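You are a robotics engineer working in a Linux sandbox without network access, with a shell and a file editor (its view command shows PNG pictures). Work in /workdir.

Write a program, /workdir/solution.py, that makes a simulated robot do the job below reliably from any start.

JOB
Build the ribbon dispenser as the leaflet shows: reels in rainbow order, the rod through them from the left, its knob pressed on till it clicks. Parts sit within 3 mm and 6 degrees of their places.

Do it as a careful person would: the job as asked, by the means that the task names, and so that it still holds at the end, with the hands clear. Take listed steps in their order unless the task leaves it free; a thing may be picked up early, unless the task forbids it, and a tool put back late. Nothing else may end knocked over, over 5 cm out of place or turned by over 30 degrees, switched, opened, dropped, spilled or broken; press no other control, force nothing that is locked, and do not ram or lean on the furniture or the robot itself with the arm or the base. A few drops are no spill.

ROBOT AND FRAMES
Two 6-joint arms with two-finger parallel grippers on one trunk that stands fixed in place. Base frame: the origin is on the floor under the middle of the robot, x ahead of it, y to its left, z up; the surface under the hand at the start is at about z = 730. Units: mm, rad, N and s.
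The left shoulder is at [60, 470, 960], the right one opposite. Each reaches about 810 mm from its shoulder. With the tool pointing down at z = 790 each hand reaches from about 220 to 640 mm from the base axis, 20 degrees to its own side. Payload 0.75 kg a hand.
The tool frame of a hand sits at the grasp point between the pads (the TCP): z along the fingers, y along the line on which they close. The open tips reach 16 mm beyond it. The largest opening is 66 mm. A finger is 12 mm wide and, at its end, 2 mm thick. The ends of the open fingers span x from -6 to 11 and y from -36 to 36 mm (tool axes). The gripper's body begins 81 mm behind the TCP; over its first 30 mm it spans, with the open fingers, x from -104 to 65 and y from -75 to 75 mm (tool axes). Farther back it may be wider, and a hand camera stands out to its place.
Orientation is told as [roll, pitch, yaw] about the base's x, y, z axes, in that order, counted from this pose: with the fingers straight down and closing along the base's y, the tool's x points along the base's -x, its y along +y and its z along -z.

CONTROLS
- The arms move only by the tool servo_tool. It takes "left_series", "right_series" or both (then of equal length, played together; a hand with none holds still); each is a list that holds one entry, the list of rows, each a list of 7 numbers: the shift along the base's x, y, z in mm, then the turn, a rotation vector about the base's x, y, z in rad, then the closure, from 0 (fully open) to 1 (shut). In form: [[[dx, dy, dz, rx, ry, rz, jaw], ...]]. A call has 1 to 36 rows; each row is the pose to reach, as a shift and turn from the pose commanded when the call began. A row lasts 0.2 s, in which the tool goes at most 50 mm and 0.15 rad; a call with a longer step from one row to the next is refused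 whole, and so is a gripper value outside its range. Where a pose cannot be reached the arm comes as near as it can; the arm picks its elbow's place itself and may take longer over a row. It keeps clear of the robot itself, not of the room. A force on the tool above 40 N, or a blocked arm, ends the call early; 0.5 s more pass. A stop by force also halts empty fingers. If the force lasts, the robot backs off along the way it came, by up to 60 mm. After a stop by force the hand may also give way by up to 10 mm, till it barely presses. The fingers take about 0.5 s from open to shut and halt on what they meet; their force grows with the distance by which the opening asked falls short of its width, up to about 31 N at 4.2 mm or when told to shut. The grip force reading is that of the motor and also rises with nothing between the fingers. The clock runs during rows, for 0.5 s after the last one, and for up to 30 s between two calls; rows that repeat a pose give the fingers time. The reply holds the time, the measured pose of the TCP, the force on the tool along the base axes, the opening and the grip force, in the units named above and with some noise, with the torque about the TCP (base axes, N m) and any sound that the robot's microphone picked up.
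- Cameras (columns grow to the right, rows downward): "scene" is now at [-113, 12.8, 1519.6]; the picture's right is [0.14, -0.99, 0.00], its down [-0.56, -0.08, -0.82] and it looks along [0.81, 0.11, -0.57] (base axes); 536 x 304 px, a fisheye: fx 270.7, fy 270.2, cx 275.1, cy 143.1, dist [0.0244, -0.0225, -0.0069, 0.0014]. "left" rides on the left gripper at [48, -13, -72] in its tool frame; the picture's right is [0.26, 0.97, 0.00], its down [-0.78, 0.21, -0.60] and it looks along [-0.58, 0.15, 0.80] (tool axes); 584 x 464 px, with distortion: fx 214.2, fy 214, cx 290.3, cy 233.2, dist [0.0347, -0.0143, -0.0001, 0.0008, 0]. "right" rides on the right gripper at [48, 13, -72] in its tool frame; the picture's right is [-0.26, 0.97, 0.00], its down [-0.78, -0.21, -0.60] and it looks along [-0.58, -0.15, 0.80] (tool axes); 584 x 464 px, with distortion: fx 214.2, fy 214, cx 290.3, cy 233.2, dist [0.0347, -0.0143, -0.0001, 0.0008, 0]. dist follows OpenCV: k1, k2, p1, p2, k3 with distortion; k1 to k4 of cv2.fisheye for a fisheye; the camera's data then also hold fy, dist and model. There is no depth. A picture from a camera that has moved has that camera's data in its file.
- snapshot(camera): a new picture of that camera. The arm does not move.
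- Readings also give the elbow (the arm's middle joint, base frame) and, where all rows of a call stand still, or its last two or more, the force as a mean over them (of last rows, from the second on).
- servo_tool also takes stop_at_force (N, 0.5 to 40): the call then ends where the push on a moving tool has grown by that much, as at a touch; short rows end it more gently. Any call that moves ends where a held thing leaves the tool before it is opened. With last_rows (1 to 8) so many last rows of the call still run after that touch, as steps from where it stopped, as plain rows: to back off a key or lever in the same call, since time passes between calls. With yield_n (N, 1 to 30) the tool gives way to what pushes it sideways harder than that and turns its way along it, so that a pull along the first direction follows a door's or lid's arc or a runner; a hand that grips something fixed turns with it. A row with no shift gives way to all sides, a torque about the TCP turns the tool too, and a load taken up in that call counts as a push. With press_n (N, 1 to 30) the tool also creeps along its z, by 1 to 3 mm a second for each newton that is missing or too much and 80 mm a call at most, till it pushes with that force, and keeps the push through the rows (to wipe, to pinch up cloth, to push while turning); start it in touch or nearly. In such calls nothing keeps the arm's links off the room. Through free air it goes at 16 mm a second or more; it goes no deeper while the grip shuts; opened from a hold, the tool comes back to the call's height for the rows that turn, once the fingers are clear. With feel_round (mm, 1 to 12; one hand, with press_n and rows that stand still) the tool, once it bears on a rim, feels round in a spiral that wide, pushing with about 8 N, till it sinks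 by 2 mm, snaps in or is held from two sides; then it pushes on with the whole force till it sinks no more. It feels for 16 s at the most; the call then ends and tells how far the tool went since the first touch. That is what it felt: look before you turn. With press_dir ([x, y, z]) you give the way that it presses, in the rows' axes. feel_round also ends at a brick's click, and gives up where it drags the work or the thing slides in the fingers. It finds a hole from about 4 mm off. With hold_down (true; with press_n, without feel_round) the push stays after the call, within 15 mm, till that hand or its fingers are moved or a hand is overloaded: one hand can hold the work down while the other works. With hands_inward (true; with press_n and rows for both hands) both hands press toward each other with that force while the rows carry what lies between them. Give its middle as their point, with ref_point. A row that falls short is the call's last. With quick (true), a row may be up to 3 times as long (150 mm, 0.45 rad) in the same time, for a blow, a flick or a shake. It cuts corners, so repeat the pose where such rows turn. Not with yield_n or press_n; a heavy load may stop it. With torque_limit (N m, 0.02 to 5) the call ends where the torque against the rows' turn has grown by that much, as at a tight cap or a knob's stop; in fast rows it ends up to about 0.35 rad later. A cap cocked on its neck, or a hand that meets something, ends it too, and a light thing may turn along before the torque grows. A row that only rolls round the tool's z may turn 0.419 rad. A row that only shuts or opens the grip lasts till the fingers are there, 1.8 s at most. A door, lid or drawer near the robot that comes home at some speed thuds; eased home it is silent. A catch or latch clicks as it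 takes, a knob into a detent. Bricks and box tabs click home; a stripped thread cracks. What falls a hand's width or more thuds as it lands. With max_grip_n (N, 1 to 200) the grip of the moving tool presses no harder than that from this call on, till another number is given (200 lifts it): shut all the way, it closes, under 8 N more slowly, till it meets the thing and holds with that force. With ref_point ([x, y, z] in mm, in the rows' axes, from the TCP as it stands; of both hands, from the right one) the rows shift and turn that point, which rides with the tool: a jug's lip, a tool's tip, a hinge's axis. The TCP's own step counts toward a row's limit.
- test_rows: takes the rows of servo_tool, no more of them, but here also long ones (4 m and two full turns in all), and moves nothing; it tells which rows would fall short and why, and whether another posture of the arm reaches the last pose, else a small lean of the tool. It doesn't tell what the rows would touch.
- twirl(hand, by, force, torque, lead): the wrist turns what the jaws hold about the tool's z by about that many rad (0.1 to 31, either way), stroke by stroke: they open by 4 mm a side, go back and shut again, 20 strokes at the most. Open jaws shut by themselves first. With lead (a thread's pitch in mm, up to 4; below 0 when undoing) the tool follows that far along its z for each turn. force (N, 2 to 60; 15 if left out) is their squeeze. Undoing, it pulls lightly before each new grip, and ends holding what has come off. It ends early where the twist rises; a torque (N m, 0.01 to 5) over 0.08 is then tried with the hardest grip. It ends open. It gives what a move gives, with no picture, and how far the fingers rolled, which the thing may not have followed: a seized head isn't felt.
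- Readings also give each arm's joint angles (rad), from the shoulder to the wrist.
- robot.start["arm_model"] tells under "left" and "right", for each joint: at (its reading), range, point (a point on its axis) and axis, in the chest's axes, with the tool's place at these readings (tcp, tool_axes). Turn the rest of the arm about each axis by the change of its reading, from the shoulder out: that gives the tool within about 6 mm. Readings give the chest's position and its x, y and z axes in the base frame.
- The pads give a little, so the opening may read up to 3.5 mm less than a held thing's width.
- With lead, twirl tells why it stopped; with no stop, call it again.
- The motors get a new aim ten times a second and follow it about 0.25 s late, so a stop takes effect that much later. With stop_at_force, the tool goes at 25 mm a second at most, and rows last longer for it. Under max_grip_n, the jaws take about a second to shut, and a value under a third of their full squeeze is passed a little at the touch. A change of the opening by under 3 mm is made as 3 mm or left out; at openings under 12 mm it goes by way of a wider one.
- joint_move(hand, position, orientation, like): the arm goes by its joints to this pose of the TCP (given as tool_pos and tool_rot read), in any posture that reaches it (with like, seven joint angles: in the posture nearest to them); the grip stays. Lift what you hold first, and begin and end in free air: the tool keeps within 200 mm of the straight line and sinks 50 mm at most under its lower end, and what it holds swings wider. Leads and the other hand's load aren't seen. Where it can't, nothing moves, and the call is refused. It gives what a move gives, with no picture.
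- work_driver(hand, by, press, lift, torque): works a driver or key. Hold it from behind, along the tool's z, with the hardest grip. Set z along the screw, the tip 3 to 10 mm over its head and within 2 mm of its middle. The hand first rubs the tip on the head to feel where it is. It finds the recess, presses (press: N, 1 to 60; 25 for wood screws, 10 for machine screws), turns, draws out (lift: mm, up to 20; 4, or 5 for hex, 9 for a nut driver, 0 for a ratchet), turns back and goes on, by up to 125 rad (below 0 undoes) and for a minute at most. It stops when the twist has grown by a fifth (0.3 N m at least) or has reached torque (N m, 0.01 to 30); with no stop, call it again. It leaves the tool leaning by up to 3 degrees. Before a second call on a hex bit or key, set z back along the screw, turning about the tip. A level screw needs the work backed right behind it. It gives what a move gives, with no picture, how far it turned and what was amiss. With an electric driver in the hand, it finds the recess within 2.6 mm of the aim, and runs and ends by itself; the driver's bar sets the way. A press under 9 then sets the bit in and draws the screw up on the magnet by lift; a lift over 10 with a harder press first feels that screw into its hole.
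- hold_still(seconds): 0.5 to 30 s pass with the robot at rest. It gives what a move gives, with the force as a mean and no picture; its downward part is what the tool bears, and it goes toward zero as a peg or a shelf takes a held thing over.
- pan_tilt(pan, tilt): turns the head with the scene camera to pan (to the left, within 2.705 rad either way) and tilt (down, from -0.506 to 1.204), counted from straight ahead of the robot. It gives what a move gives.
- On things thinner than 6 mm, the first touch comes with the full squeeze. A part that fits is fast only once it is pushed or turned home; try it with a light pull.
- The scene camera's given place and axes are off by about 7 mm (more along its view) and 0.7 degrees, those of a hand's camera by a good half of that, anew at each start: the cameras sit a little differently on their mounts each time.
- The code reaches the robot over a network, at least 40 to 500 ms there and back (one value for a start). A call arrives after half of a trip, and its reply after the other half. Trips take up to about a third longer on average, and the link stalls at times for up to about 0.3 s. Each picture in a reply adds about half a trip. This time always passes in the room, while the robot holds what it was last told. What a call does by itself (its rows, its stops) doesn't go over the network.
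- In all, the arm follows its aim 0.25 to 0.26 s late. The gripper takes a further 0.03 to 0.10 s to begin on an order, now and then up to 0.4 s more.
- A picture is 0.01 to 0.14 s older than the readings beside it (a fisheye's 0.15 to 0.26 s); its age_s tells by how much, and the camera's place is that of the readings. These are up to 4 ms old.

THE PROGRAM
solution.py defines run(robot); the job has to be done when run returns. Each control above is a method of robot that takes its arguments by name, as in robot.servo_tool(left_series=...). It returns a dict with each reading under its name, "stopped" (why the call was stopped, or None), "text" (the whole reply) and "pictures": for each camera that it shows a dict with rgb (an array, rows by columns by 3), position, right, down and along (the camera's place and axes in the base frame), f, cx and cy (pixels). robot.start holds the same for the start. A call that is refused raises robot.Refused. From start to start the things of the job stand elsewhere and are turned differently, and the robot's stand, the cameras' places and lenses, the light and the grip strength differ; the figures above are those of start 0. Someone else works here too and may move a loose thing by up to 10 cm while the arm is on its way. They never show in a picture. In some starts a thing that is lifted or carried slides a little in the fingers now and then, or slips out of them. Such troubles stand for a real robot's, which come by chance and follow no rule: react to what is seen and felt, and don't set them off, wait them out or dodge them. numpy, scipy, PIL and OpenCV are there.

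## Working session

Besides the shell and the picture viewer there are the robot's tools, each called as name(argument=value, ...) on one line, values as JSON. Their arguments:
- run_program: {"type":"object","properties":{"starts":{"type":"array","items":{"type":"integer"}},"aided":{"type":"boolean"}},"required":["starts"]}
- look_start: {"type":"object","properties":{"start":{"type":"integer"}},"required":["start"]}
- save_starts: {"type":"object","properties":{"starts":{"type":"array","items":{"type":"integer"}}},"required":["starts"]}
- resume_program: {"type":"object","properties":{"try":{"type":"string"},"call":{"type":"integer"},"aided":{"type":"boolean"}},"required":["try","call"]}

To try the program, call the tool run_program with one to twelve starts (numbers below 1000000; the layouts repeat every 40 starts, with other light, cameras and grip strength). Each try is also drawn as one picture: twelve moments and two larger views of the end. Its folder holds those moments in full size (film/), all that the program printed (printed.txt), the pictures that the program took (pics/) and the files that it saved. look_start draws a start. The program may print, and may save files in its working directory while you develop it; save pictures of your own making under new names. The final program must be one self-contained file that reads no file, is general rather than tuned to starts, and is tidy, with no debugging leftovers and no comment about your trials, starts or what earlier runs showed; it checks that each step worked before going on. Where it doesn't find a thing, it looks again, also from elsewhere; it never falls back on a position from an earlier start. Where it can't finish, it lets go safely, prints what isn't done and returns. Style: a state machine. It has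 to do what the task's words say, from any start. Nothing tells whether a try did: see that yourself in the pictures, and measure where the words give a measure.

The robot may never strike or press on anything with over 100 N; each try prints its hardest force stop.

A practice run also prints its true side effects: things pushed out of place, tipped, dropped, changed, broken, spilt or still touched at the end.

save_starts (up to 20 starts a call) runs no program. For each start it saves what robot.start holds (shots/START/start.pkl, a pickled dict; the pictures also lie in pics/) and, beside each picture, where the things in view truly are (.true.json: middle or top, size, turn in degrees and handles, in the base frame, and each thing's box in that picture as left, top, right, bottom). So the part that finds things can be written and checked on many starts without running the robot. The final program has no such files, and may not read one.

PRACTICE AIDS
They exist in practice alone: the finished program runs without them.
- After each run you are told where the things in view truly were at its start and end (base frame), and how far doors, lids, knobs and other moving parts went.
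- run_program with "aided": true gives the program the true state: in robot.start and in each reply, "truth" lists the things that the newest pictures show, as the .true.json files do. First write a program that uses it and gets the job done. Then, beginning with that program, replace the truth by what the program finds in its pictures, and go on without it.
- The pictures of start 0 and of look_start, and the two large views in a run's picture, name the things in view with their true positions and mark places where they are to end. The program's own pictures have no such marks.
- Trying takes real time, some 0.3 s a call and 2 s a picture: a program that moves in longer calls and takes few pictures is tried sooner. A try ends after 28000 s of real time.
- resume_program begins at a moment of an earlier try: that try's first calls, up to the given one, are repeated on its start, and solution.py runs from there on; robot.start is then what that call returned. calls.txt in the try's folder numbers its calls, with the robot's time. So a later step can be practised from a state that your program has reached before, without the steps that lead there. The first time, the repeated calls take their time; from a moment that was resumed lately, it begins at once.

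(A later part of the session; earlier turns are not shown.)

```bash
cd /workdir; cat src/f_parts.py src/g_bench.py
```

```text
# ---------------------------------------------------------------- parts and how to hold them

TIP, PAD_MIDDLE = 16.0, 2.6
HALF_TURNS = [pose(rotation=turn(np.pi * axis)) for axis in (X, Y, Z)]
SPINS = [pose(rotation=turn(angle * Y)) for angle in np.radians(np.arange(0, 360, 7.5))]
ON_FACE, ON_SIDE = turn(np.pi / 2 * X), turn(np.pi / 2 * Y)


class Grasp:
    """A tool pose on a part: the fingertips reach a given depth beyond a point, leaning about the closing line."""

    def __init__(self, point, closing, lean, depth, width, cost):
        along = turn(np.radians(lean) * closing) @ -Z
        self.pose = pose(point, np.c_[np.cross(closing, along), closing, along]) @ pose((-PAD_MIDDLE, 0, depth - TIP))
        self.width, self.cost = width, cost
        self.opening = min(width + 16, 62 if width < 52 else FULL_OPENING) if width else 0


class Kind:
    """What is known of a kind of part: its grasps, the turns that leave it alike, and the ways it can lie.

    The first of these is the one in which it is set down on the mat."""

    def __init__(self, grasps, symmetries, rests):
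        self.grasps, self.symmetries, self.rests = grasps, symmetries, rests
        self.round = len(symmetries) >= len(SPINS)


LEANS = range(-60, 61, 10)
FACE_GRASPS = [Grasp((0, 0, 46), Y, lean, 14, 10, 0) for lean in LEANS]
CHEEK_KIND = Kind(
    FACE_GRASPS + [Grasp((0, 0, 48), X, lean, depth, 54, 3 - depth / 10) for lean in LEANS for depth in (0, 3, 10)],
    [pose(), HALF_TURNS[2]],
    [pose(), pose((0, 0, 5), ON_FACE), pose((0, 0, 27), ON_SIDE)])
REEL_KIND = Kind(
    [Grasp((0, 0, 0), X, lean, depth, 50, 1 - depth / 10) for lean in LEANS for depth in (4, 7, 10)],
    SPINS + [spin @ HALF_TURNS[2] for spin in SPINS],
    [pose((0, 0, 9), ON_FACE), pose((0, 0, 25))])
ROD_KIND = Kind(
    [Grasp((0, 9, 0), sign * X, sign * lean, depth, 22, 1 - depth / 8)
     for sign in SIGNS for lean in range(-60, 1, 10) for depth in (3, 5, 8)],
    SPINS, [pose((0, 0, 10.9), turn(0.035 * X))])
BACKING_POSES = [Grasp(HEAD_LENGTH * Y + 5.2 * turn(np.radians(lean) * X) @ Y, sign * X, sign * lean, 0, 0, 0)
                 for sign in SIGNS for lean in (-40, -50)]
KNOB_KIND = Kind(
    [Grasp((0, -9, 0), sign * X, sign * lean, depth, 22, 1 - depth / 8)
     for sign in SIGNS for lean in range(-60, 91, 10) for depth in (3, 5, 8)],
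    SPINS, [pose((0, 0, 11)), pose((0, 0, 0), ON_FACE.T), pose((0, 0, 19), ON_FACE)])
RAIL_KIND = Kind(
    [Grasp((0, offset, 0), X, lean, depth, 22, (offset / 45) ** 2 + (lean / 50) ** 2 - depth / 5)
     for offset in (-54, -36, -18, 0, 18, 36, 54) for lean in range(-50, 51, 10) for depth in (-1, 1, 3.4)],
    [pose()] + HALF_TURNS, [pose((0, 0, 5)), pose((0, 0, 11), ON_SIDE)])


class Part:
    """A loose part: where it is believed to be, in the board frame, or in the tool's while it is held."""

    def __init__(self, name, kind, shape, colour, frame, stands=()):
        self.name, self.kind, self.shape, self.colour = name, kind, shape, colour
        self.pose, self.stands = frame, stands
        self.grasp = self.grip = self.grip_doubt = None
        self.skin = np.vstack([shape.corners[::3], shape.edges[::6, :3]])

    def doubt(self, frame, shift, angle):
        """Covariance of its pose from deviations along the outer axes; a round part's spin is left alone."""
        covariance = spread(shift, angle)
        if self.kind.round:
            keep = np.eye(6)
            keep[3:, 3:] -= 0.999 * np.outer(frame[:3, 1], frame[:3, 1])
            covariance = keep @ covariance @ keep.T
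        return covariance


def misfit(part, frame, place):
    """How far a part's pose is from a place, in mm and degrees, whichever way round it is."""
    if part.kind.round:
        angle = degrees_between(frame[:3, 1], place[:3, 1])
        angle = min(angle, 180 - angle) if part.kind is REEL_KIND else angle
    else:
        angle = min(np.degrees(np.linalg.norm(difference(frame @ other, place)[3:])) for other in part.kind.symmetries)
    return np.linalg.norm(frame[:3, 3] - place[:3, 3]), angle


def tube(sections, spacing):
    """Points on the skin of a tube through rectangular (z, x0, x1, y0, y1) sections."""
    points = []
    for first, last in zip(sections, sections[1:]):
        for z, x0, x1, y0, y1 in np.linspace(first, last, int(abs(first[0] - last[0]) / spacing) + 2):
            xs, ys = (np.linspace(a, b, int((b - a) / spacing) + 2) for a, b in ((x0, x1), (y0, y1)))
            points += [(x, y, z) for x in xs for y in (y0, y1)] + [(x, y, z) for x in (x0, x1) for y in ys[1:-1]]
    return np.array(points)


FINGER_SKIN = np.vstack([tube([(TIP, -3, 8.4, 0, 2.5), (4, -6.5, 11.3, 0, 6), (-20, -15, 17.3, 2, 13)], 4),
                         tube([(-26, -18, 19, 3, 15), (-52, -26, 23, 6, 26), (-80, -24, 22, 6, 26)], 10)])
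BODY_SKIN = np.vstack([tube([(-81, -12, 12, -12, 12), (-81, -40, 25, -28, 28), (-81, -60, 38, -44, 44),
                             (-81, -82, 52, -60, 60), (-81, -104, 65, -75, 75), (-115, -104, 65, -75, 75)], 17),
                       tube([(-135, -70, 60, -55, 55), (-250, -50, 50, -50, 50)], 25),
                       tube([(-66, 38, 62, -24, 24), (-80, 38, 66, -24, 24)], 12)])
SURROUNDINGS = Shape([block((-900, 900), (-1200, 1200), (-50, -6), "mat", traced=False),
                      block((-300, 300), (-900, MAT[2] - 50), (-6, 40), "mat", traced=False),
                      block((-300, 300), (MAT[3] + 80, 900), (-6, 40), "mat", traced=False),
                      block((MAT[1] + 75, 500), (-900, 900), (-6, 270), "mat", traced=False)])


def finger_skin(opening):
    half = FINGER_SKIN + Y * opening / 2
    return np.vstack([half, half * [1, -1, 1]])


def finger_bodies(tool, opening):
    return [(FINGERS[side], tool @ pose(side * Y * opening / 2)) for side in SIGNS]


def clearance(points, bodies, limit):
    """How far the nearest of the points stays outside the bodies, up to a limit."""
    for shape, frame in bodies:
        local = carry(inverse(frame), points)
        near = ((shape.lows < local.max(0) + limit) & (shape.highs > local.min(0) - limit)).all(1)
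        for i in np.flatnonzero(near):
            close = local[((local > shape.lows[i] - limit) & (local < shape.highs[i] + limit)).all(1)]
            if len(close):
                planes = shape.pieces[i].planes
                limit = min(limit, (close @ planes[:, :3].T + planes[:, 3]).max(1).min())
                if limit < 0:
                    return limit
    return limit


def posture_cost(arm, tool):
    """Low for a posture that is upright and far from the arm's limits."""
    q = arm.joints(tool) if tool[2, 2] < -0.3 else None
    if q is None:
        return np.inf
    return (1.5 * (1 + tool[2, 2]) + 5 * max(0, 1 - q[2]) ** 2 + 40 * max(0, q[1] - 1.05) ** 2
            + 8 * max(0, 0.55 - q[4]) ** 2 + 0.04 * (q[3] ** 2 + q[5] ** 2))


def crowding_cost(tool, grasp, obstacles):
    """Low where the hand has room at a grasp, open and shut, and on its way out."""
    back = tool @ pose(-18 * Z)
    fingers = np.vstack([carry(tool, finger_skin(grasp.width)), carry(tool, finger_skin(grasp.opening)),
                         carry(back, finger_skin(grasp.opening))])
    finger_room = clearance(fingers, obstacles, 3.0)
    body_room = clearance(carry(tool, BODY_SKIN), obstacles, 18.0) if finger_room > 0.5 else 0
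    return np.inf if body_room < 5 else 1.5 * (1 - finger_room / 3) ** 2 + 2 * (1 - body_room / 18) ** 2


class Station:
    """A place where a part is taken or left, with what stands round it. A part may be let go a little high."""

    def __init__(self, part, frame, obstacles, preference=None, heights=(0,)):
        self.frames = [frame @ symmetry for symmetry in part.kind.symmetries]
        self.obstacles, self.preference, self.heights = obstacles, preference, heights

    def options(self, arm, grip):
        """The reachable poses of the part for a tool pose on it, cheapest first."""
        found = []
        for frame in self.frames:
            cost = posture_cost(arm, frame @ grip)
            if cost < np.inf:
                cost += self.preference(frame @ grip) if self.preference else 0
                found += [(cost + 0.15 * height, shifted(frame, height * Z)) for height in self.heights]
        return sorted(found, key=lambda option: option[0])

    def best(self, options, grip, grasp, bound=np.inf):
        result = (np.inf, None)
        for cost, frame in options:
            if cost >= min(result[0], bound):
                break
            cost += crowding_cost(frame @ grip, grasp, self.obstacles)
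            result = min(result, (cost, frame), key=lambda option: option[0])
        return result


class Plan:
    def __init__(self, cost=np.inf, arm=None, grasp=None, start=None, end=None):
        self.cost, self.arm, self.grasp, self.start, self.end = cost, arm, grasp, start, end
        self.grip = grasp and inverse(grasp.pose)

    def upset_by(self, grip):
        """Whether the part sits so differently in the fingers that the hand may have no room at the end."""
        change = difference(inverse(grip), inverse(self.grip))
        return np.linalg.norm(change[:3]) > 3.5 or np.linalg.norm(change[3:]) > 0.1


def plan_carry(source, target, arms, grasps, bound=np.inf):
    """The best arm and grasp to take a part from one station to another."""
    candidates = []
    for arm, grasp in itertools.product(arms, grasps):
        takes = source.options(arm, grasp.pose)
        leaves = target.options(arm, grasp.pose) if takes else []
        if leaves:
            candidates.append((grasp.cost + takes[0][0] + leaves[0][0], arm, grasp, takes, leaves))
    plan = Plan(bound)
    for least, arm, grasp, takes, leaves in sorted(candidates, key=lambda candidate: candidate[0]):
        if least >= plan.cost:
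            break
        take, start = source.best(takes, grasp.pose, grasp, plan.cost - grasp.cost - leaves[0][0])
        if start is None:
            continue
        leave, end = target.best(leaves, grasp.pose, grasp, plan.cost - grasp.cost - take)
        if grasp.cost + take + leave < plan.cost:
            plan = Plan(grasp.cost + take + leave, arm, grasp, start, end)
    return plan


# ---------------------------------------------------------------- the workbench as it is believed to be

BOARD_SLIDE = spread((8, 8, 0), (0, 0, 1))


class Bench:
    """The kit and the arms: keeps the belief of where things are, and moves the hands among them."""

    def __init__(self, robot):
        self.robot = robot
        self.left, self.right = self.arms = [Arm(robot, "left"), Arm(robot, "right")]
        self.base, self.base_doubt = pose(), spread((0.5, 0.5, 0.1), (0.05, 0.05, 0.3))
        self.cheeks = [Part("cheek", CHEEK_KIND, CHEEK, "maple", pose((x, y, 0))) for x, y in CHEEK_STANDS]
        stands = [pose((x, y, 27.3)) for x, y in REEL_STANDS]
        self.reels = [Part("reel", REEL_KIND, REELS[colour], colour, stand, stands) for colour, stand in zip(RAINBOW, stands)]
        self.rod = Part("rod", ROD_KIND, ROD, "maple", pose(ROD_STAND), [pose(ROD_STAND)])
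        self.knob = Part("knob", KNOB_KIND, KNOB, "white", pose(KNOB_STAND), [pose(KNOB_STAND)])
        self.rail = Part("tie rail", RAIL_KIND, RAIL, "walnut", None)
        self.parts = self.cheeks + self.reels + [self.rod, self.knob, self.rail]
        self.working = set(self.arms)

    def resting(self, *without):
        """Everything that is not in a hand, the board and the base first."""
        loose = [(p.shape, p.pose) for p in self.parts if p.pose is not None and p.grip is None and p not in without]
        return [(BOARD, pose()), (BASE, self.base)] + loose

    def on_axis(self, part, frame):
        """Whether a pose has the rod at or in the bores, or the knob at or on the rod."""
        x, y, z = carry(inverse(self.base) @ frame, -SHAFT_LENGTH * Y * (part is self.rod))
        return part in (self.rod, self.knob) and np.hypot(x, z - ROD_HEIGHT) < 8 and abs(y) < ROD_END + 14

    def obstacles(self, *without):
        return self.resting(*without) + [(SURROUNDINGS, pose())]

    def in_view(self, arm, tool, *without):
        """What a hand's camera has before it."""
        bodies = self.resting(*without) + finger_bodies(tool, arm.width)
        for holder in self.arms:
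            frame = tool if holder is arm else holder.tool()
            if holder is not arm and holder in self.working:
                bodies += finger_bodies(frame, holder.width)
            if holder.held is not None and holder.held not in without:
                bodies.append((holder.held.shape, frame @ holder.held.grip))
        return bodies

    # ------------------------------------------------------------ looking

    def look(self, arm, free=True):
        """A picture from a hand, located by what it shows or else by the readings.

        One that is located and taken out of touch with things also calibrates the arm."""
        view, camera, doubt = arm.snapshot()
        bodies = self.in_view(arm, camera @ inverse(arm.lens()))
        doubt = doubt if free else doubt + spread(0.7, 0.3)
        settled = image_doubt(view, camera, doubt) < 6
        view.located = settled and track(view, bodies, camera, doubt)
        if not view.located:
            view.located = locate(view, bodies, camera, doubt + settled * BOARD_SLIDE)
            if view.located and settled:
                for each in self.arms:
                    each.doubt[:6, :6] += BOARD_SLIDE
        if not view.located:
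            view.pose = camera
        elif free:
            arm.calibrate(view)
        balance(view, bodies)
        view.arm, view.tool = arm, view.pose @ inverse(arm.lens())
        return view

    def sight(self, view, part, carrier=np.eye(4)):
        return view, self.in_view(view.arm, view.tool, part), carrier

    def refine_base(self, views):
        sights = [(view, [body for body in self.in_view(view.arm, view.tool) if body[0] is not BASE], pose())
                  for view in views]
        doubt = self.base_doubt + spread((0.15, 0.15, 0.02), (0.01, 0.01, 0.08))
        frame, doubt, _, share = fit_body(BASE, sights, self.base, doubt, (3, 2))
        if share > GOOD_SHARE:
            self.base, self.base_doubt = frame, 4 * doubt

    def coloured(self, part, frame, view):
        """The share of a part's visible faces that have its colours, were it at the given pose."""
        seen, colours = face_colours(view, part.shape, frame, self.sight(view, part)[1])
        return resembles(view, seen, colours).sum() / (len(seen) + 5)

    def refit(self, part, views, shift=(2, 2, 0.5), angle=(1.5, 1.5, 3)):
        """Fits a resting part near its believed pose; tells whether it is there."""
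        doubt = part.doubt(part.pose, shift, angle)
        sights = [self.sight(view, part) for view in views]
        frame, _, _, share = fit_body(part.shape, sights, part.pose, doubt, (9, 5, 3, 2))
        there = share > GOOD_SHARE and max(self.coloured(part, frame, view) for view in views) > GOOD_COLOUR
        if there:
            part.pose = frame
        return there

    def spot(self, part, view, likely=()):
        """Searches for a part near likely poses and all over a view; tells whether it was found."""
        sight, best = self.sight(view, part), 0
        lying = sightings(view, sight[1], part.shape, part.colour, part.kind.rests)[:6]
        guesses = [(frame, (5, 5, 1), (2, 2, 8)) for filled, frame in lying if filled > 0.4]
        for frame, shift, angle in guesses + [(frame, 4, 5) for frame in likely]:
            frame, _, score, share = fit_body(part.shape, [sight], frame, part.doubt(frame, shift, angle), (12, 8, 5, 3, 2))
            if score > best and share > GOOD_SHARE and self.coloured(part, frame, view) > GOOD_COLOUR:
                part.pose, best = frame, score
        return best > 0

    def sort_reels(self, views):
        """Names the reels by the colours seen on them and puts them in rainbow order."""
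        hues = []
        for reel in self.reels:
            seen = np.vstack([tint(face_colours(view, reel.shape, reel.pose, self.sight(view, reel)[1])[0]) - view.neutral
                              for view in views])
            hues.append(unit(seen[np.linalg.norm(seen, axis=1) > 0.25].sum(0)))
        wanted = unit(tint(np.array([COLOURS[colour] for colour in RAINBOW], float)))
        self.reels = [self.reels[i] for i in linear_sum_assignment(-wanted @ np.transpose(hues))[1]]
        for reel, colour in zip(self.reels, RAINBOW):
            reel.name, reel.colour, reel.shape = colour + " reel", colour, REELS[colour]

    def note_grip(self, part, grasp, view):
        """Measures how a part sits in the fingers that have just shut on it."""
        doubt = part.doubt(part.pose, (1.5, 1.5, 0.5), (2, 2, 2))
        frame, doubt, _, _ = fit_body(part.shape, [self.sight(view, part)], part.pose, doubt, (6, 3, 2))
        axes = both(view.tool[:3, :3])
        part.grasp, part.grip, view.arm.held = grasp, inverse(view.tool) @ frame, part
        part.grip_doubt = 2 * axes.T @ doubt @ axes + part.doubt(part.grip, 0.3, 0.4)

    def watch_grip(self, view):
        """Updates how the held part sits in the fingers, allowing that it has slid; gives its pose."""
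        part = view.arm.held
        sights = [self.sight(view, part, view.tool)]
        steady = part.grip_doubt + part.doubt(part.grip, 0.15, 0.2)
        slid = part.grip_doubt + part.doubt(part.grip, (4, 0.5, 4), (1.5, 7, 1.5))
        first = fit_body(part.shape, sights, part.grip, steady, (3, 2))
        second = fit_body(part.shape, sights, part.grip, slid, (18, 12, 7, 4, 2))
        grip, doubt, _, share = second if second[2] > 1.12 * first[2] else first
        if share < GOOD_SHARE / 2:
            raise Interrupted(f"the {part.name} is not seen as it was held")
        part.grip, part.grip_doubt = grip, 2 * doubt
        return view.tool @ grip

    # ------------------------------------------------------------ moving

    def room(self, arm, q):
        """The free space round a hand and its load at a posture, up to 20 mm."""
        points = [finger_skin(max(arm.width, arm.opening) if arm.held is None else arm.width)[::2], BODY_SKIN]
        if arm.held is not None:
            points.append(carry(arm.held.grip, arm.held.skin))
        return clearance(carry(arm.tool(q), np.vstack(points)), self.obstacles(), 20.0)

    def travel(self, arm, goal):
        """Takes a hand from free air to a pose in free air, over whatever lies between."""
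        for other in self.working - {arm}:
            if other.held is None:
                self.park(other)
        self.working.add(arm)
        arm.get_in_step()
        here, end = arm.tool(), arm.joints(goal, nearly=True)
        for height in (0, 90, 120, 150, 180, 220):
            tops = [shifted(frame, max(height - frame[2, 3], 0) * Z) for frame in (here, goal)]
            rise = arm.line(tops[:1], 30) if height > here[2, 3] else []
            fall = arm.line([goal], 30, tops[1]) if height > goal[2, 3] else []
            swing = arm.swing(rise[-1] if rise else arm.angles, arm.joints(tops[1], nearly=True))
            needed = min(18, self.room(arm, arm.angles) + 0.1 * height, self.room(arm, end) + 0.1 * height) - 0.5
            if all(self.room(arm, q) > needed for q in swing):
                break
        arm.follow(rise + swing + fall)

    def park(self, arm):
        """Puts an empty hand away at its own side."""
        self.working.discard(arm)
        arm.get_in_step()
        here = arm.tool()
        rise = arm.line([shifted(here, max(170 - here[2, 3], 1) * Z)], 30)
        home = arm.linkage.backward(pose((270, -arm.side * 60, 30), FINGERS_DOWN))[0]
        arm.follow(rise + arm.swing(rise[-1], home))

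    def unload(self):
        """Takes the push off what the hands touch, both together."""
        drive({arm: arm.pressing(arm.tool()[:3, 3], [(arm.tool(), np.zeros(3), 4)]) for arm in self.working})

    def viewpoint(self, arm, target, distance, heading=0.0, tilt=0.5):
        """The tool pose whose camera looks at a point, tilted from the vertical toward a heading."""
        axes = turn(heading * Z) @ turn((0.63 - tilt) * Y) @ FINGERS_DOWN
        sight = axes @ arm.mount[:3, 2]
        return pose(np.asarray(target) - distance * sight - axes @ arm.mount[:3, 3], axes)

    def lookouts(self, near):
        """Arms and tool poses from which to search the table, beginning round a point."""
        spots = [np.array([x, y, 0.0]) for x in (-110, 60) for y in range(-330, 400, 140)]
        spots.sort(key=lambda spot: np.linalg.norm(spot - near))
        close = [(near * [1, 1, 0], heading, 0.45) for heading in (0, 1.2, -1.2)]
        for spot, heading, tilt in close + [(spot, 0, 0.55) for spot in spots] + [(spot, 1.4, 0.3) for spot in spots]:
            options = [(arm, self.viewpoint(arm, spot, 215, -arm.side * heading, tilt + more))
                       for more in (0, 0.25, 0.5) for arm in self.arms]
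            costs = [posture_cost(arm, tool) + 0.15 * rank for rank, (arm, tool) in enumerate(options)]
            if min(costs) < np.inf:
                yield options[np.argmin(costs)]

    def over_the_base(self):
        """An arm and a tool pose from which to see each end of the dispenser."""
        for side in SIGNS:
            options = [(arm, self.viewpoint(arm, (0, side * 45, 55), 170, 0, tilt))
                       for tilt in (0.5, 0.7, 0.9) for arm in self.arms]
            yield min(options, key=lambda option: posture_cost(*option) + 0.5 * (option[0] not in self.working))

    def lowered(self, part, frame):
        """The part as it is turned, brought down onto a free spot of the mat."""
        spot = [place for place in self.free_places(part) + [frame] if not any(place is stand for stand in part.stands)][0]
        frame = pose(spot[:3, 3], frame[:3, :3])
        return shifted(frame, -carry(frame, part.shape.corners)[:, 2].min() * Z)

    def free_places(self, part):
        """Poses in which a part can be set down clear of everything else."""
        others = self.resting(part)[1:]
        places = [pose((x, y, 0)) @ part.kind.rests[0] for y in sorted(range(-180, 200, 45), key=abs) for x in (-105, -150, 100)]
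        places = [place for place in places if clearance(carry(place, part.skin), [(FIXTURES, pose())] + others, 20) == 20]
        return [place for place in part.stands if clearance(carry(place, part.skin), others, 5) == 5] + places

    def reach(self, arm, goal, tolerance=1.0, pace=10.0, tries=3):
        """Moves in a straight line to a tool pose in free air, and corrects what is left."""
        for _ in range(tries):
            arm.move(goal, pace=pace)
            if np.linalg.norm(difference(goal, arm.tool())[:3]) < tolerance:
                break
```

```bash
cd /workdir; cat src/a_geometry.py src/b_model.py; cat dev/harness.py; cat dev/tr.sh dev/ov.py
```

```text
"""Builds the ribbon dispenser with two arms.

All planning is done in the board frame: its origin lies on the mat under the middle of the
dispenser's base, x points away from the robot, y to the left along the rod, z up (mm, rad).
Each hand's camera is located by fitting a model of the kit to its picture; that corrects the
arm's readings and shows how a part sits in the fingers. A state machine runs the leaflet's steps.
"""
import copy
import itertools

import cv2
import numpy as np
from scipy.ndimage import gaussian_filter1d
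from scipy.optimize import linear_sum_assignment
from scipy.spatial import ConvexHull
from scipy.spatial.transform import Rotation

X, Y, Z = np.eye(3)


# ---------------------------------------------------------------- geometry

def unit(v):
    v = np.asarray(v, float)
    return v / (np.linalg.norm(v, axis=-1, keepdims=True) + 1e-12)


def turn(vector):
    """Rotation matrix of a rotation vector."""
    return cv2.Rodrigues(np.asarray(vector, float))[0]


def turn_vector(matrix):
    return Rotation.from_matrix(matrix).as_rotvec()


def nearest_rotation(matrix):
    u, _, vt = np.linalg.svd(matrix)
    return u @ vt


def pose(position=(0, 0, 0), rotation=None):
    result = np.eye(4)
    result[:3, 3] = position
    if rotation is not None:
        result[:3, :3] = rotation
    return result


def inverse(frame):
    return pose(-frame[:3, :3].T @ frame[:3, 3], frame[:3, :3].T)


def carry(frame, points):
    return np.asarray(points, float) @ frame[:3, :3].T + frame[:3, 3]


def shifted(frame, shift):
    return pose(frame[:3, 3] + shift, frame[:3, :3])


def nudged(frame, change):
    """The frame moved by a shift and a turn about its own origin, both in the outer axes."""
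    return pose(frame[:3, 3] + change[:3], turn(change[3:]) @ frame[:3, :3])


def difference(goal, frame):
    """The change that nudges a frame onto the goal."""
    return np.r_[goal[:3, 3] - frame[:3, 3], turn_vector(goal[:3, :3] @ frame[:3, :3].T)]


def between(first, last, share):
    return nudged(first, share * difference(last, first))


def turned_about(frame, point, vector):
    return pose(point, turn(vector)) @ pose(-np.asarray(point, float)) @ frame


def skew(v):
    return np.array([[0, -v[2], v[1]], [v[2], 0, -v[0]], [-v[1], v[0], 0]])


def both(rotation):
    """The 6 x 6 matrix that turns a shift and a turn together."""
    return np.kron(np.eye(2), rotation)


def spread(shift, angle, rotation=np.eye(3)):
    """Covariance of a pose from deviations in mm and degrees along the given axes."""
    sigma = np.r_[np.broadcast_to(shift, 3), np.radians(np.broadcast_to(angle, 3))]
    return both(rotation) @ np.diag(sigma ** 2) @ both(rotation).T


def degrees_between(a, b):
    return np.degrees(np.arccos(np.clip(np.dot(unit(a), unit(b)), -1, 1)))


# ---------------------------------------------------------------- the kit, as convex pieces

COLOURS = {
    "mat": (112, 112, 116), "walnut": (135, 92, 72), "maple": (215, 178, 125), "brass": (185, 140, 55),
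    "label": (235, 210, 160), "white": (225, 218, 210), "hollow": (45, 32, 26), "bore": (120, 114, 108),
    "red": (200, 45, 50), "orange": (230, 120, 40), "yellow": (225, 190, 55), "green": (65, 150, 70),
    "blue": (55, 105, 190), "purple": (130, 65, 165), "black": (25, 24, 24),
}
RAINBOW = ("red", "orange", "yellow", "green", "blue", "purple")
TABLE_HEIGHT = 730.0
MAT = (-190, 130, -340, 380)
GRID_PITCH = 20
BASE_TOP = 16.0
CHEEK_Y = 76.5
TAB_DEPTH = 12.0
CHEEK_TOP = 74.0
PEG_TIP = 83.0
BORE_HEIGHT = 39.4
ROD_HEIGHT = BASE_TOP - TAB_DEPTH + BORE_HEIGHT
SHAFT_LENGTH, HEAD_LENGTH, KNOB_DEPTH = 176.0, 18.0, 9.8
ROD_END = (SHAFT_LENGTH - KNOB_DEPTH) / 2
REEL_REST = 43.5
POCKET_PITCH = 22.5


class Piece:
    """A convex solid of one colour: its bounding planes and sample points along its edges."""

    def __init__(self, points, colour, step=2.0, traced=True):
        self.colour = colour
        hull = ConvexHull(np.asarray(points, float))
        corners, faces = hull.points, hull.equations
        self.corners = corners[hull.vertices]
        self.planes = faces[np.unique(np.round(faces, 4) + 0.0, axis=0, return_index=True)[1]]
        self.middle = (corners.min(0) + corners.max(0)) / 2
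        self.radius = np.linalg.norm(corners - self.middle, axis=1).max()
        samples = [np.empty((0, 12))]
        for i, k in np.ndindex(hull.neighbors.shape if traced else (0, 0)):
            j = hull.neighbors[i, k]
            if j < i or faces[i, :3] @ faces[j, :3] > 0.9999:
                continue
            a, b = corners[np.delete(hull.simplices[i], k)]
            length = np.linalg.norm(b - a)
            if length > 0.5:
                count = max(1, round(length / step))
                spots = a + (np.arange(count)[:, None] + 0.5) / count * (b - a)
                rest = np.r_[(b - a) / length, faces[i, :3], faces[j, :3]]
                samples.append(np.c_[spots, np.tile(rest, (count, 1))])
        self.edges = np.vstack(samples)


def block(x, y, z, colour, **options):
    return Piece(list(itertools.product(x, y, z)), colour, **options)


def prism(outline, axis, ends, colour, **options):
    return Piece([np.insert(np.array(p, float), axis, e) for p in outline for e in ends], colour, **options)


def lathe(profile, axis, colour, centre=(0, 0), sides=24):
    """A solid of revolution from (place along the axis, radius) pairs."""
    angles = np.arange(sides) * 2 * np.pi / sides
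    ring = np.c_[np.cos(angles), np.sin(angles)] * (1 + 3.3 / sides ** 2)
    return Piece([np.insert(centre + r * p, axis, e) for e, r in profile for p in ring], colour)


def arc(u, v, radius, quarter):
    angles = (quarter + np.linspace(0, 1, 5)) * np.pi / 2
    return list(np.c_[u + radius * np.cos(angles), v + radius * np.sin(angles)])


def rounded(half_u, half_v, radius):
    u, v = half_u - radius, half_v - radius
    return arc(u, v, radius, 0) + arc(-u, v, radius, 1) + arc(-u, -v, radius, 2) + arc(u, -v, radius, 3)


def disc(half_length, radius, axis, colour, centre=(0, 0), sides=20):
    return lathe([(-half_length, radius), (half_length, radius)], axis, colour, centre, sides)


class Shape:
    """A rigid set of pieces."""

    def __init__(self, pieces):
        self.pieces = pieces
        self.edges = np.vstack([p.edges for p in pieces])
        self.middles = np.array([p.middle for p in pieces])
        self.radii = np.array([p.radius for p in pieces])
        self.corners = np.vstack([p.corners for p in pieces])
        self.lows = np.array([p.corners.min(0) for p in pieces])
        self.highs = np.array([p.corners.max(0) for p in pieces])
        self.colours = np.array([COLOURS[p.colour] for p in pieces], float)


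REEL_STANDS = [(x, y) for x in (-25, 75) for y in (-180, -240, -300)]
CHEEK_STANDS = [(75, 230), (75, 310)]
ROD_STAND = (-96, 346, 17)
KNOB_STAND = (-130, -230.6, 11)
SIGNS = (-1, 1)


def board_shape():
    pieces = [block(MAT[:2], MAT[2:], (-6, 0), "mat", step=5)]
    for a, b in itertools.product(SIGNS, SIGNS):
        pieces.append(block((a * 24.5, a * 50.5), (b * 95.5, b * 103.5), (0, 7.8), "maple"))
        pieces.append(block((a * 42.5, a * 50.5), (b * 77.5, b * 95.5), (0, 7.8), "maple"))
        for x, y in CHEEK_STANDS:
            pieces.append(block((x + a * 14, x + a * 24), (y + b * 5.6, y + b * 11.6), (0, 10), "maple"))
    for a in SIGNS:
        for y in (200, 300):
            x = ROD_STAND[0]
            pieces.append(block((x + a * 6, x + a * 12.3), (y - 5, y + 5), (0, 17), "maple"))
        x, y = KNOB_STAND[0], KNOB_STAND[1] - 9.5
        pieces.append(block((x + a * 8.5, x + a * 12.5), (y - 12, y + 12), (0, 2.8), "maple"))
        for x, y in REEL_STANDS:
            wedge = [(x + a * u, z) for u, z in ((9, 0), (25.5, 0), (25.5, 13), (21.5, 13))]
            pieces.append(prism(wedge, 1, (y - 13, y + 13), "maple"))
            pieces.append(block((x - 11, x + 11), (y + a * 10.2, y + a * 13), (0, 12), "maple"))
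    return Shape(pieces)


def base_shape():
    pieces = [prism(rounded(42, 95, 7), 2, (0, BASE_TOP), "walnut"),
              block((-39, -30), (-30, 30), (BASE_TOP, 16.7), "label")]
    for a in SIGNS:
        pieces.append(block((-18.4, 18.4), (a * 71.1, a * 81.9), (15.9, BASE_TOP + 0.02), "hollow"))
        wedge = [(a * x, z) for x, z in ((12, 16), (25.4, 16), (25.4, 29), (21.3, 29), (12, 18))]
        pieces.append(prism(wedge, 1, (-69, 69), "walnut"))
    for y in (np.arange(7) - 3) * POCKET_PITCH:
        fin = [(y - 1.5, 16), (y + 1.5, 16), (y - 1.5, 30), (y + 1.5, 30), (y - 0.3, 32), (y + 0.3, 32)]
        pieces.append(prism(fin, 0, (-17, 17), "walnut", traced=False))
    return Shape(pieces)


def cheek_shape():
    """Origin in the middle of the tab's end."""
    top = CHEEK_TOP - 6
    outline = [(-27, TAB_DEPTH), (27, TAB_DEPTH)] + arc(21, top, 6, 0) + arc(-21, top, 6, 1)
    return Shape([prism(outline, 1, (-5, 5), "maple"),
                  block((-18, 18), (-5, 5), (0, TAB_DEPTH), "maple"),
                  lathe([(CHEEK_TOP, 3), (PEG_TIP - 1.2, 3), (PEG_TIP, 2)], 2, "brass", sides=16),
                  disc(5.02, 5.6, 1, "hollow", (0, BORE_HEIGHT), 16)])


def reel_shape(colour):
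    flanges = [lathe([(a * 7.5, 25), (a * 9, 25)], 1, "white", sides=48) for a in SIGNS]
    return Shape(flanges + [disc(7.5, 23.8, 1, colour, sides=36), disc(9.02, 22, 1, colour, sides=36),
                            disc(9.04, 13, 1, "white"), disc(9.06, 8.3, 1, "bore")])


def rod_shape():
    """Origin under the head; the shaft runs along -y."""
    shaft = [(0, 5), (1.5 - SHAFT_LENGTH, 5), (-SHAFT_LENGTH, 3.8)]
    return Shape([lathe(shaft, 1, "maple"), lathe([(0, 8), (2.5, 11), (13, 11), (HEAD_LENGTH, 7)], 1, "walnut")])


def knob_shape():
    """Origin in the mouth of its hole, which faces +y."""
    return Shape([lathe([(0, 8), (-3, 11), (-14, 11), (-19, 7)], 1, "white"),
                  lathe([(0.02, 5.2), (-1, 5.2)], 1, "bore", sides=16)])


def rail_shape():
    holes = [disc(5.02, 3.4, 2, "hollow", (0, a * CHEEK_Y), 16) for a in SIGNS]
    return Shape([prism(rounded(11, 88, 5), 2, (-5, 5), "walnut")] + holes)


def finger_shape(side):
    """One finger in the tool's axes, with its tip's inner face at y = 0."""
    sections = [(16.3, -2.2, 7.8, 0, 2.5), (-38, -21.5, 20, 5, 18), (-52, -25.5, 22, 6, 25), (-60, -22, 20, 6.5, 25)]
    blade = [(x, side * y, z) for z, *r in sections for x in r[:2] for y in r[2:]]
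    return Shape([Piece(blade, "black", traced=False),
                  block((-20, 18), (side * 6.5, side * 25), (-82, -60), "black", traced=False)])


BOARD, BASE, CHEEK, ROD, KNOB, RAIL = (board_shape(), base_shape(), cheek_shape(), rod_shape(),
                                       knob_shape(), rail_shape())
FIXTURES = Shape(BOARD.pieces[1:])
REELS = {colour: reel_shape(colour) for colour in RAINBOW}
FINGERS = {side: finger_shape(side) for side in SIGNS}
"""dev wrapper: logs calls, traces fits, checkpoints"""
import sys, os, pickle, time, shutil, traceback, glob, copy
import numpy as np
import prog as P
np.set_printoptions(precision=1,suppress=True,linewidth=200)
D=np.array([1,1,1,57.3,57.3,57.3])
class Link:
    def __init__(s,robot,n=0): s.r=robot; s.start=robot.start; s.Refused=robot.Refused; s.n=n; s.log=[]; s.t=0
    def __getattr__(s,name):
        if name.startswith('__'): raise AttributeError
        def f(**k):
            r=getattr(s.r,name)(**k); s.n+=1; s.t=r.get('t',s.t)
            s.log.append((s.n,name,k,{a:b for a,b in r.items() if a!='pictures'}))
            if r.get('stopped'): say('STOPPED',r['stopped'])
            snd=[l for l in r['text'].split('\n') if 'sound' in l or 'heard' in l or 'click' in l or 'thud' in l]
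            if snd: say('SOUND',snd)
            return r
        return f
    def __reduce__(s): return (int,())
L=None; TR=open('trace.txt','w'); FITS=[]
def say(*a): print('%3d %4.0f'%(L.n,L.t),*a,file=TR,flush=True)
P.say=say
def wrap(cls,name,after):
    f=getattr(cls,name)
    def g(*a,**k):
        r=f(*a,**k); after(r,*a,**k); return r
    setattr(cls,name,g)
def small(v):
    v=copy.copy(v); v.rgb=v.rgb.astype(np.uint8); v.arm=v.arm and v.arm.name; return v
def names(bodies):
    N={id(getattr(P,n)):n for n in('BOARD','BASE','CHEEK','ROD','KNOB','RAIL')}; N.update({id(s):'REELS["%s"]'%c for c,s in P.REELS.items()}); N.update({id(s):'FINGERS[%d]'%c for c,s in P.FINGERS.items()})
    return [(N.get(id(s)),f.copy()) for s,f in bodies]
def install():
    fc=P.fit_camera; last=[None]
    def fit_camera(*a,**k): last[0]=fc(*a,**k); return last[0]
    P.fit_camera=fit_camera
    def logged(name):
        loc=getattr(P,name)
        def locate(view,bodies,prior,cov):
            t=time.time(); ok=loc(view,bodies,prior,cov); view.n=L.n
            say('  cam' if ok and name=='track' else '  CAM '+name+(' ok' if ok else ' FAILED'),'%.2f %.2f'%last[0][1:],P.difference(view.pose,prior)*D,'%.1fs'%(time.time()-t))
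            os.makedirs('views',exist_ok=True); pickle.dump((small(view),names(bodies),prior,cov),open('views/%03d.pkl'%L.n,'wb')); return ok
        setattr(P,name,locate)
    logged('track'); logged('locate')
    wrap(P.Aim,'go',lambda r,a,*f: say('    aim short %.1f beside %.1f'%r,'trim',a.trim*D))
    fb=P.fit_body
    def fit_body(shape,sights,prior,cov,reaches,start=None):
        r=fb(shape,sights,prior,cov,reaches,start); nm=names([(shape,prior)])[0][0]
        say('    fit',nm,'%.0f %.2f'%r[2:],P.difference(r[0],prior)*D,'sd',np.sqrt(np.diag(r[1]))*D)
        FITS.append((L.n,nm,[(getattr(v,'n',0),names(b),c) for v,b,c in sights],prior,cov,reaches,r)); return r
    P.fit_body=fit_body
    wrap(P.Bench,'coloured',lambda r,*a: say('      colour %.2f'%r))
    wrap(P.Arm,'follow',lambda r,a,path,*x,**k: say('  move',a.name[0],len(path),'at',a.tool()[:3,3],'err',P.difference(a.tool(),a.tool(path[-1]))*D,'F',np.array(L.log[-1][3][a.name+'_force']).round().astype(int)))
    wrap(P.Arm,'press',lambda r,a,pt,*st: say('  press',a.name[0],'err',P.difference(a.tool()@(a.held.grip if a.held else np.eye(4)),st[-1][0]@(a.held.grip if a.held else np.eye(4)))*D,'want',st[-1][1],'F',np.array(L.log[-1][3][a.name+'_force']).round().astype(int)))
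    def stiff(r,a,*x,**k):
        r=L.log[-1][3]
        if not a.in_step: return
        T=a.commanded_pose(a.angles); J=np.array([P.difference(a.commanded_pose(a.angles+1e-5*e),T)/1e-5 for e in np.eye(6)]).T; J[:3]/=1000
        open('stiff.txt','a').write(' '.join(map(str,np.r_[(a.command-a.angles-a.friction.lead(a.linkage.forward(a.angles)[1],np.zeros(6)))*1000,J.T@np.r_[r[a.name+'_force'],r[a.name+'_ft_torque']]]))+'\n')
    wrap(P.Arm,'press',stiff); wrap(P.Arm,'follow',stiff)
    wrap(P.Arm,'set_opening',lambda r,a,o: say('  jaw',a.name[0],o,a.width))
    pc=P.plan_carry
    def plan_carry(*a,**k):
        t=time.time(); p=pc(*a,**k)
        if p.arm: say('plan',p.arm.name,'%.1f'%p.cost,'take',np.round((p.start@p.grasp.pose)[:3,2]*10),'cam',np.round((p.start@p.grasp.pose)[:3,0]*10),'leave',np.round((p.end@p.grasp.pose)[:3,2]*10),'cam',np.round((p.end@p.grasp.pose)[:3,0]*10),p.end[:3,3],'tcp',p.grasp.pose[:3,3],'%.1fs'%(time.time()-t))
        return p
    P.plan_carry=plan_carry
    st=P.Job.step
    def step(job,state):
        say('STATE',state.__name__,getattr(job.part,'name',''))
        os.makedirs('ck',exist_ok=True); pickle.dump((job,state.__name__,L.n),open('ck/%03d_%s.pkl'%(L.n,state.__name__),'wb'))
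        return st(job,state)
    P.Job.step=step
    def pr(*a): say('PRINT',*a); print(*a)
    P.print=pr
    P.Shape.__reduce__=lambda s:(shape_named,(names([(s,np.eye(4))])[0][0],))
    P.Kind.__reduce__=lambda s:(shape_named,([n for n in dir(P) if getattr(P,n) is s][0],))
def shape_named(n): return eval(n,vars(P))
class U(pickle.Unpickler):
    def find_class(s,m,n):
        try: return super().find_class(m,n)
        except AttributeError: return dict
def run(robot,resume=None,hook=None):
    global L
    L=Link(robot); install(); shutil.copy(P.__file__,'prog.py.txt'); t=time.time()
    try:
        if resume:
            job,state,L.n=U(open(glob.glob('/workdir/runs/'+resume)[0],'rb')).load()
            new=job.leaflet()
            for a,b in zip(job.tasks,new):
                b.done=a.done
                if job.task is a: job.task=b
            job.tasks=new
            if not hasattr(job,'inspected'): job.inspected=True
            job.robot=job.bench.robot=L
            for a in job.bench.arms: a.robot=L
            state=getattr(job,state)
        else: job=P.Job(L); state=None
        if hook: state=hook(job,state) or state
        P.MOST_SETBACKS=int(getattr(job,'most',P.MOST_SETBACKS))
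        job.run(state)
    finally:
        say('END real %.0f s'%(time.time()-t)); pickle.dump(L.log,open('log.pkl','wb')); pickle.dump(FITS,open('fits.pkl','wb'))
#!/bin/bash
# tr.sh [run prefix] [from] [to] : print a trace
d=$(ls -d /workdir/runs/${1}* | tail -1); awk -v a=${2:-0} -v b=${3:-99999} '$1>=a && $1<=b' $d/trace.txt | sed 's/  */ /g; s/\[ /[/g; s/\. / /g; s/\.\]/]/g'
# ov.py run out scale cols half  n[:x,y,z] ...   crops of logged views with the last fit of each drawn
from lib import *
sys.path.insert(0,'/workdir/dev'); import prog
run=sorted(glob.glob(f'/workdir/runs/{sys.argv[1]}*'))[-1]; s=float(sys.argv[3]); cols=int(sys.argv[4]); half=int(sys.argv[5]); ims=[]
F=pickle.load(open(run+'/fits.pkl','rb'))
def B(b): return [(eval(n),f) for n,f in b]
for a in sys.argv[6:]:
    raw=a.endswith('r'); a=a.rstrip('r'); n=int(a.split(':')[0]); v,b,prior,cov=pickle.load(open(f'{run}/views/{n:03d}.pkl','rb')); v.rgb=v.rgb.astype(np.float32)
    fs=[f for f in F if any(x[0]==n for x in f[2])]; sets=[]; c=None
    if fs:
        f=fs[-1]; _,bb,car=[x for x in f[2] if x[0]==n][0]; fr=car@f[6][0]; c=fr[:3,3]; b=[(f[1],fr)]+bb
        sets=[edge_traces(v,[0],B(b),2,2.0),edge_traces(v,[1,2],B(b),2,3.0)]
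    else: sets=[edge_traces(v,[0,1],B(b),2),grid_traces(v,B(b),2)]
    if ':' in a: c=[float(x) for x in a.split(':')[1].split(',')]
    im=overlay(v,[] if raw else sets,around(v,c,half) if half and c is not None else None,s,.75); cv2.putText(im,str(n),(3,14),0,.5,(0,255,255)); ims.append(im)
show(sys.argv[2],tile(ims,cols))
```

```bash
cd /workdir/dev; ./tr.sh 024 290 400 | grep -v -e colour | sed 's/ sd \[.*//'; ls ../runs; ls ../runs/024*/ck
```

```text
291 621 move r 1 at [-1.9 -100.4 50.6] err [-0.7 -0.8 -1.1 -0.3 0.1 -0 ] F [-2 0 0]
291 621 STATE release knob
293 624 jaw r 38 38.0
294 626 move r 9 at [-6.8 -125.2 92.5] err [-0.2 0.5 -1 -0.1 -0 -0.1] F [4 2 -3]
294 626 STATE check knob
295 626 cam 0.66 0.55 [0.3 -0.1 -0.1 0.1 -0 0 ] 0.2s
295 626 fit KNOB 25 0.59 [-0.4 -0.4 -0.9 0.8 0 -0.1]
295 626 STATE choose knob
295 626 STATE inspect knob
296 634 move r 31 at [-53.7 -31.9 116.3] err [0.2 -0.4 0.7 -0.1 0.2 0 ] F [1 1 1]
297 634 cam 0.68 0.50 [-0.4 0.6 -0 -0.1 -0.1 -0 ] 0.2s
298 638 move r 13 at [-64.1 58.7 103.4] err [0.8 0.2 -0.3 0.1 0.2 0 ] F [-3 -6 0]
299 638 cam 0.63 0.46 [-0.2 0.7 -0.4 -0.1 -0.1 0 ] 0.2s
299 638 fit BASE 453 0.71 [0.1 -0.1 0.1 -0 -0.7 -0.1]
299 638 fit CHEEK 106 0.73 [-0.2 -0.7 -0.1 -0.1 0.1 -0.1]
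299 638 fit CHEEK 112 0.63 [0.3 0.1 0.2 0.1 -0.4 -0.1]
299 638 fit REELS["red"] 81 0.60 [-0.7 0.2 0.1 -0.7 0 -0.3]
299 638 fit REELS["orange"] 53 0.51 [-0.5 0.5 -0 -0.6 -0 -0.2]
299 638 fit REELS["yellow"] 75 0.45 [-0.7 0.1 0 -0.4 0 -0.4]
299 638 fit REELS["green"] 61 0.60 [-0.7 -0.1 0.2 -0.7 0 -0.2]
299 638 fit REELS["blue"] 60 0.65 [-0.6 0 0.4 -1 0 -0.5]
299 638 fit REELS["purple"] 63 0.54 [-0 -0 -0.5 -0.7 -0 -0.5]
299 638 fit ROD 24 0.58 [0.2 0.1 0.1 -0 -0 0.3]
299 638 fit KNOB 3 0.41 [0 -0.1 0.1 0 0 -0 ]
299 638 STATE choose knob
299 638 STATE prepare tie rail
299 638 plan right 1.0 take [0 2 -10] cam [-3 -9 -2] leave [0 2 -10] cam [-0 -10 -2] [-0.6 -0.4 83.3] tcp [0 18 15.2] 0.2s
299 638 STATE take tie rail
300 646 move r 27 at [-108.6 5.7 70 ] err [1.1 0.8 0.2 0 0 -0.2] F [3 4 -2]
301 646 cam 0.63 0.46 [0.2 0 -0 -0 0.1 0.1] 0.1s
301 646 fit RAIL 162 0.77 [0.3 0.2 0 -0.2 -0.3 -0.1]
302 649 move r 8 at [-110 12.7 20.2] err [-1 -1.2 -0.4 -0.2 0.1 -0.1] F [-3 -3 1]
303 650 move r 1 at [-109.5 13.3 20.8] err [-0.5 -0.7 0.2 -0.1 0 -0.1] F [-2 -3 2]
304 650 cam 0.57 0.43 [-0.1 -0.1 0.1 -0 0 0 ] 0.1s
304 650 fit RAIL 134 0.68 [0 -0 -0 -0.1 -0.5 -0 ]
305 651 jaw r 0 20.9
306 651 cam 0.55 0.40 [0.1 -0.1 0.3 0 0.1 0.1] 0.1s
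306 651 fit RAIL 127 0.72 [-0.3 0.1 -0 -0 -0.5 -0.2]
307 654 move r 7 at [-109.5 13.6 55.9] err [0.1 0.4 0.1 0.2 -0.1 -0.1] F [0 0 -3]
307 654 STATE review_grip tie rail
308 654 cam 0.64 0.44 [0.2 0.1 0.1 0 0.2 0.1] 0.1s
308 654 fit RAIL 125 0.72 [0.1 0 0 -0.1 -0.1 0 ]
308 654 fit RAIL 125 0.72 [0.1 -0 0.1 -0.1 -0.1 0 ]
308 654 STATE fit_rail tie rail
309 660 move r 25 at [-1.2 -18.7 124.5] err [-0.5 1 0.7 -0 0.2 -0.1] F [0 0 2]
310 660 cam 0.64 0.53 [-0.5 -0.6 0.4 -0 -0.1 -0.1] 0.1s
310 660 fit BASE 135 0.73 [-0 0 -0.1 0 0.1 0 ]
310 660 fit RAIL 96 0.66 [0 0 -0.1 -0.3 0.1 0.1]
310 660 fit RAIL 98 0.68 [-0.4 0 -0 -0.2 0.2 0.1]
311 662 move r 4 at [0.1 -20.8 114.6] err [0.4 -0.5 -1.2 -0.4 0.2 0.2] F [7 6 -1]
312 663 move r 1 at [0 -20.3 115.9] err [0.3 -0.1 0.1 -0 -0 0.2] F [7 5 -1]
313 663 cam 0.61 0.53 [-0.5 -0.5 0.1 0 -0.1 -0 ] 0.1s
313 663 fit RAIL 96 0.67 [-0.1 0 -0.1 -0.2 -0 0 ]
313 663 fit RAIL 95 0.68 [-0.1 0 -0.2 -0.3 0 0.1]
314 665 move r 3 at [0.2 -22.7 110 ] err [0.5 -2.4 -3.2 -0.4 -0.2 0.1] F [-3 -3 2]
314 665 aim short -3.3 beside 2.6 trim [-0.3 1.5 0 0.3 0.1 0 ]
315 667 move r 5 at [-1.6 -19.2 111.3] err [-1 -0.4 -1.8 -0.1 0.1 -0.1] F [0 0 1]
315 667 aim short -1.8 beside 1.7 trim [0.4 0.9 0 0.2 0 0 ]
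316 669 move r 4 at [-0.8 -20.2 110.9] err [-0.9 -0.8 -2.2 -0.3 0.1 0.2] F [0 0 2]
316 669 aim short -2.3 beside 0.5 trim [0.8 0.8 0 0.3 -0 0 ]
317 670 move r 2 at [-0.6 -19.8 104.9] err [-1.1 -0.3 -1.2 -0 0.3 0.2] F [0 0 1]
317 670 aim short -1.2 beside 0.7 trim [1 0.5 0 0.1 -0.2 0 ]
318 670 cam 0.60 0.55 [-0.2 -0.2 0.1 0 -0.1 -0 ] 0.1s
318 670 fit RAIL 95 0.66 [0 0 0.1 0.3 0.4 -0.1]
318 670 fit RAIL 97 0.68 [-0 0 0.1 0.4 0.5 -0.1]
318 670 rail [-0.9 -0.4 -2 -0.1 -0.2 0.1]
319 672 move r 1 at [2.5 -17.2 110.3] err [1.7 2.5 4.6 0.3 -0.5 -0.1] F [-4 -3 -1]
319 672 aim short 4.7 beside 4.3 trim [1 0.5 0 0.1 -0.2 0 ]
320 674 move r 5 at [2.4 -18.2 104.5] err [1.7 0.8 2.1 0.2 -0.4 -0.4] F [-2 -1 2]
320 674 aim short 2.2 beside 3.3 trim [-0.8 -0.3 0 -0.1 0.1 0 ]
321 675 press r err [3 0.7 3.6 0.5 -0.4 -0.5] want [-0 -0 -3] F [4 3 13]
322 675 cam 0.62 0.53 [-0.8 -0.4 0.4 -0 -0.2 -0 ] 0.2s
322 675 fit RAIL 56 0.39 [-0 -0.2 -0 0.7 -0.2 0.2]
322 675 fit RAIL 92 0.66 [-0.3 -0.1 -0.9 -0.5 -2.7 0.4]
322 675 rail 5.349608065375151 3.356526285445591
322 675 PRINT the rail has not gone onto both pegs
322 675 STATE finish tie rail
323 677 jaw r 34.9 35.0
324 680 move r 8 at [0 -28 132.9] err [1.4 0.7 2.5 0.3 -0.5 -0.1] F [4 3 -1]
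326 690 move r 46 at [-172 -359.8 253.3] err [-1.1 0.1 -1.2 -0.2 -0 0.3] F [3 1 0]
326 690 STATE report tie rail
326 690 PRINT not done: tie rail
326 690 END real 185 s
002_start1
004_start0
005_start23
006_start23
007_start0
007_start7
008_start0
009_start0
010_start0
011_start0
012_start0
013_start0
014_start0
015_start0
016_start0
017_start0
018_start0
019_start0
020_start0
021_start0
022_start0
023_start0
024_start0
242_prepare.pkl
242_take.pkl
253_review_grip.pkl
254_offer_knob.pkl
256_back_rod.pkl
266_set_knob.pkl
275_press_knob.pkl
281_tug_knob.pkl
291_release.pkl
294_check.pkl
295_choose.pkl
295_inspect.pkl
299_choose.pkl
299_prepare.pkl
299_take.pkl
307_review_grip.pkl
308_fit_rail.pkl
322_finish.pkl
326_report.pkl
```

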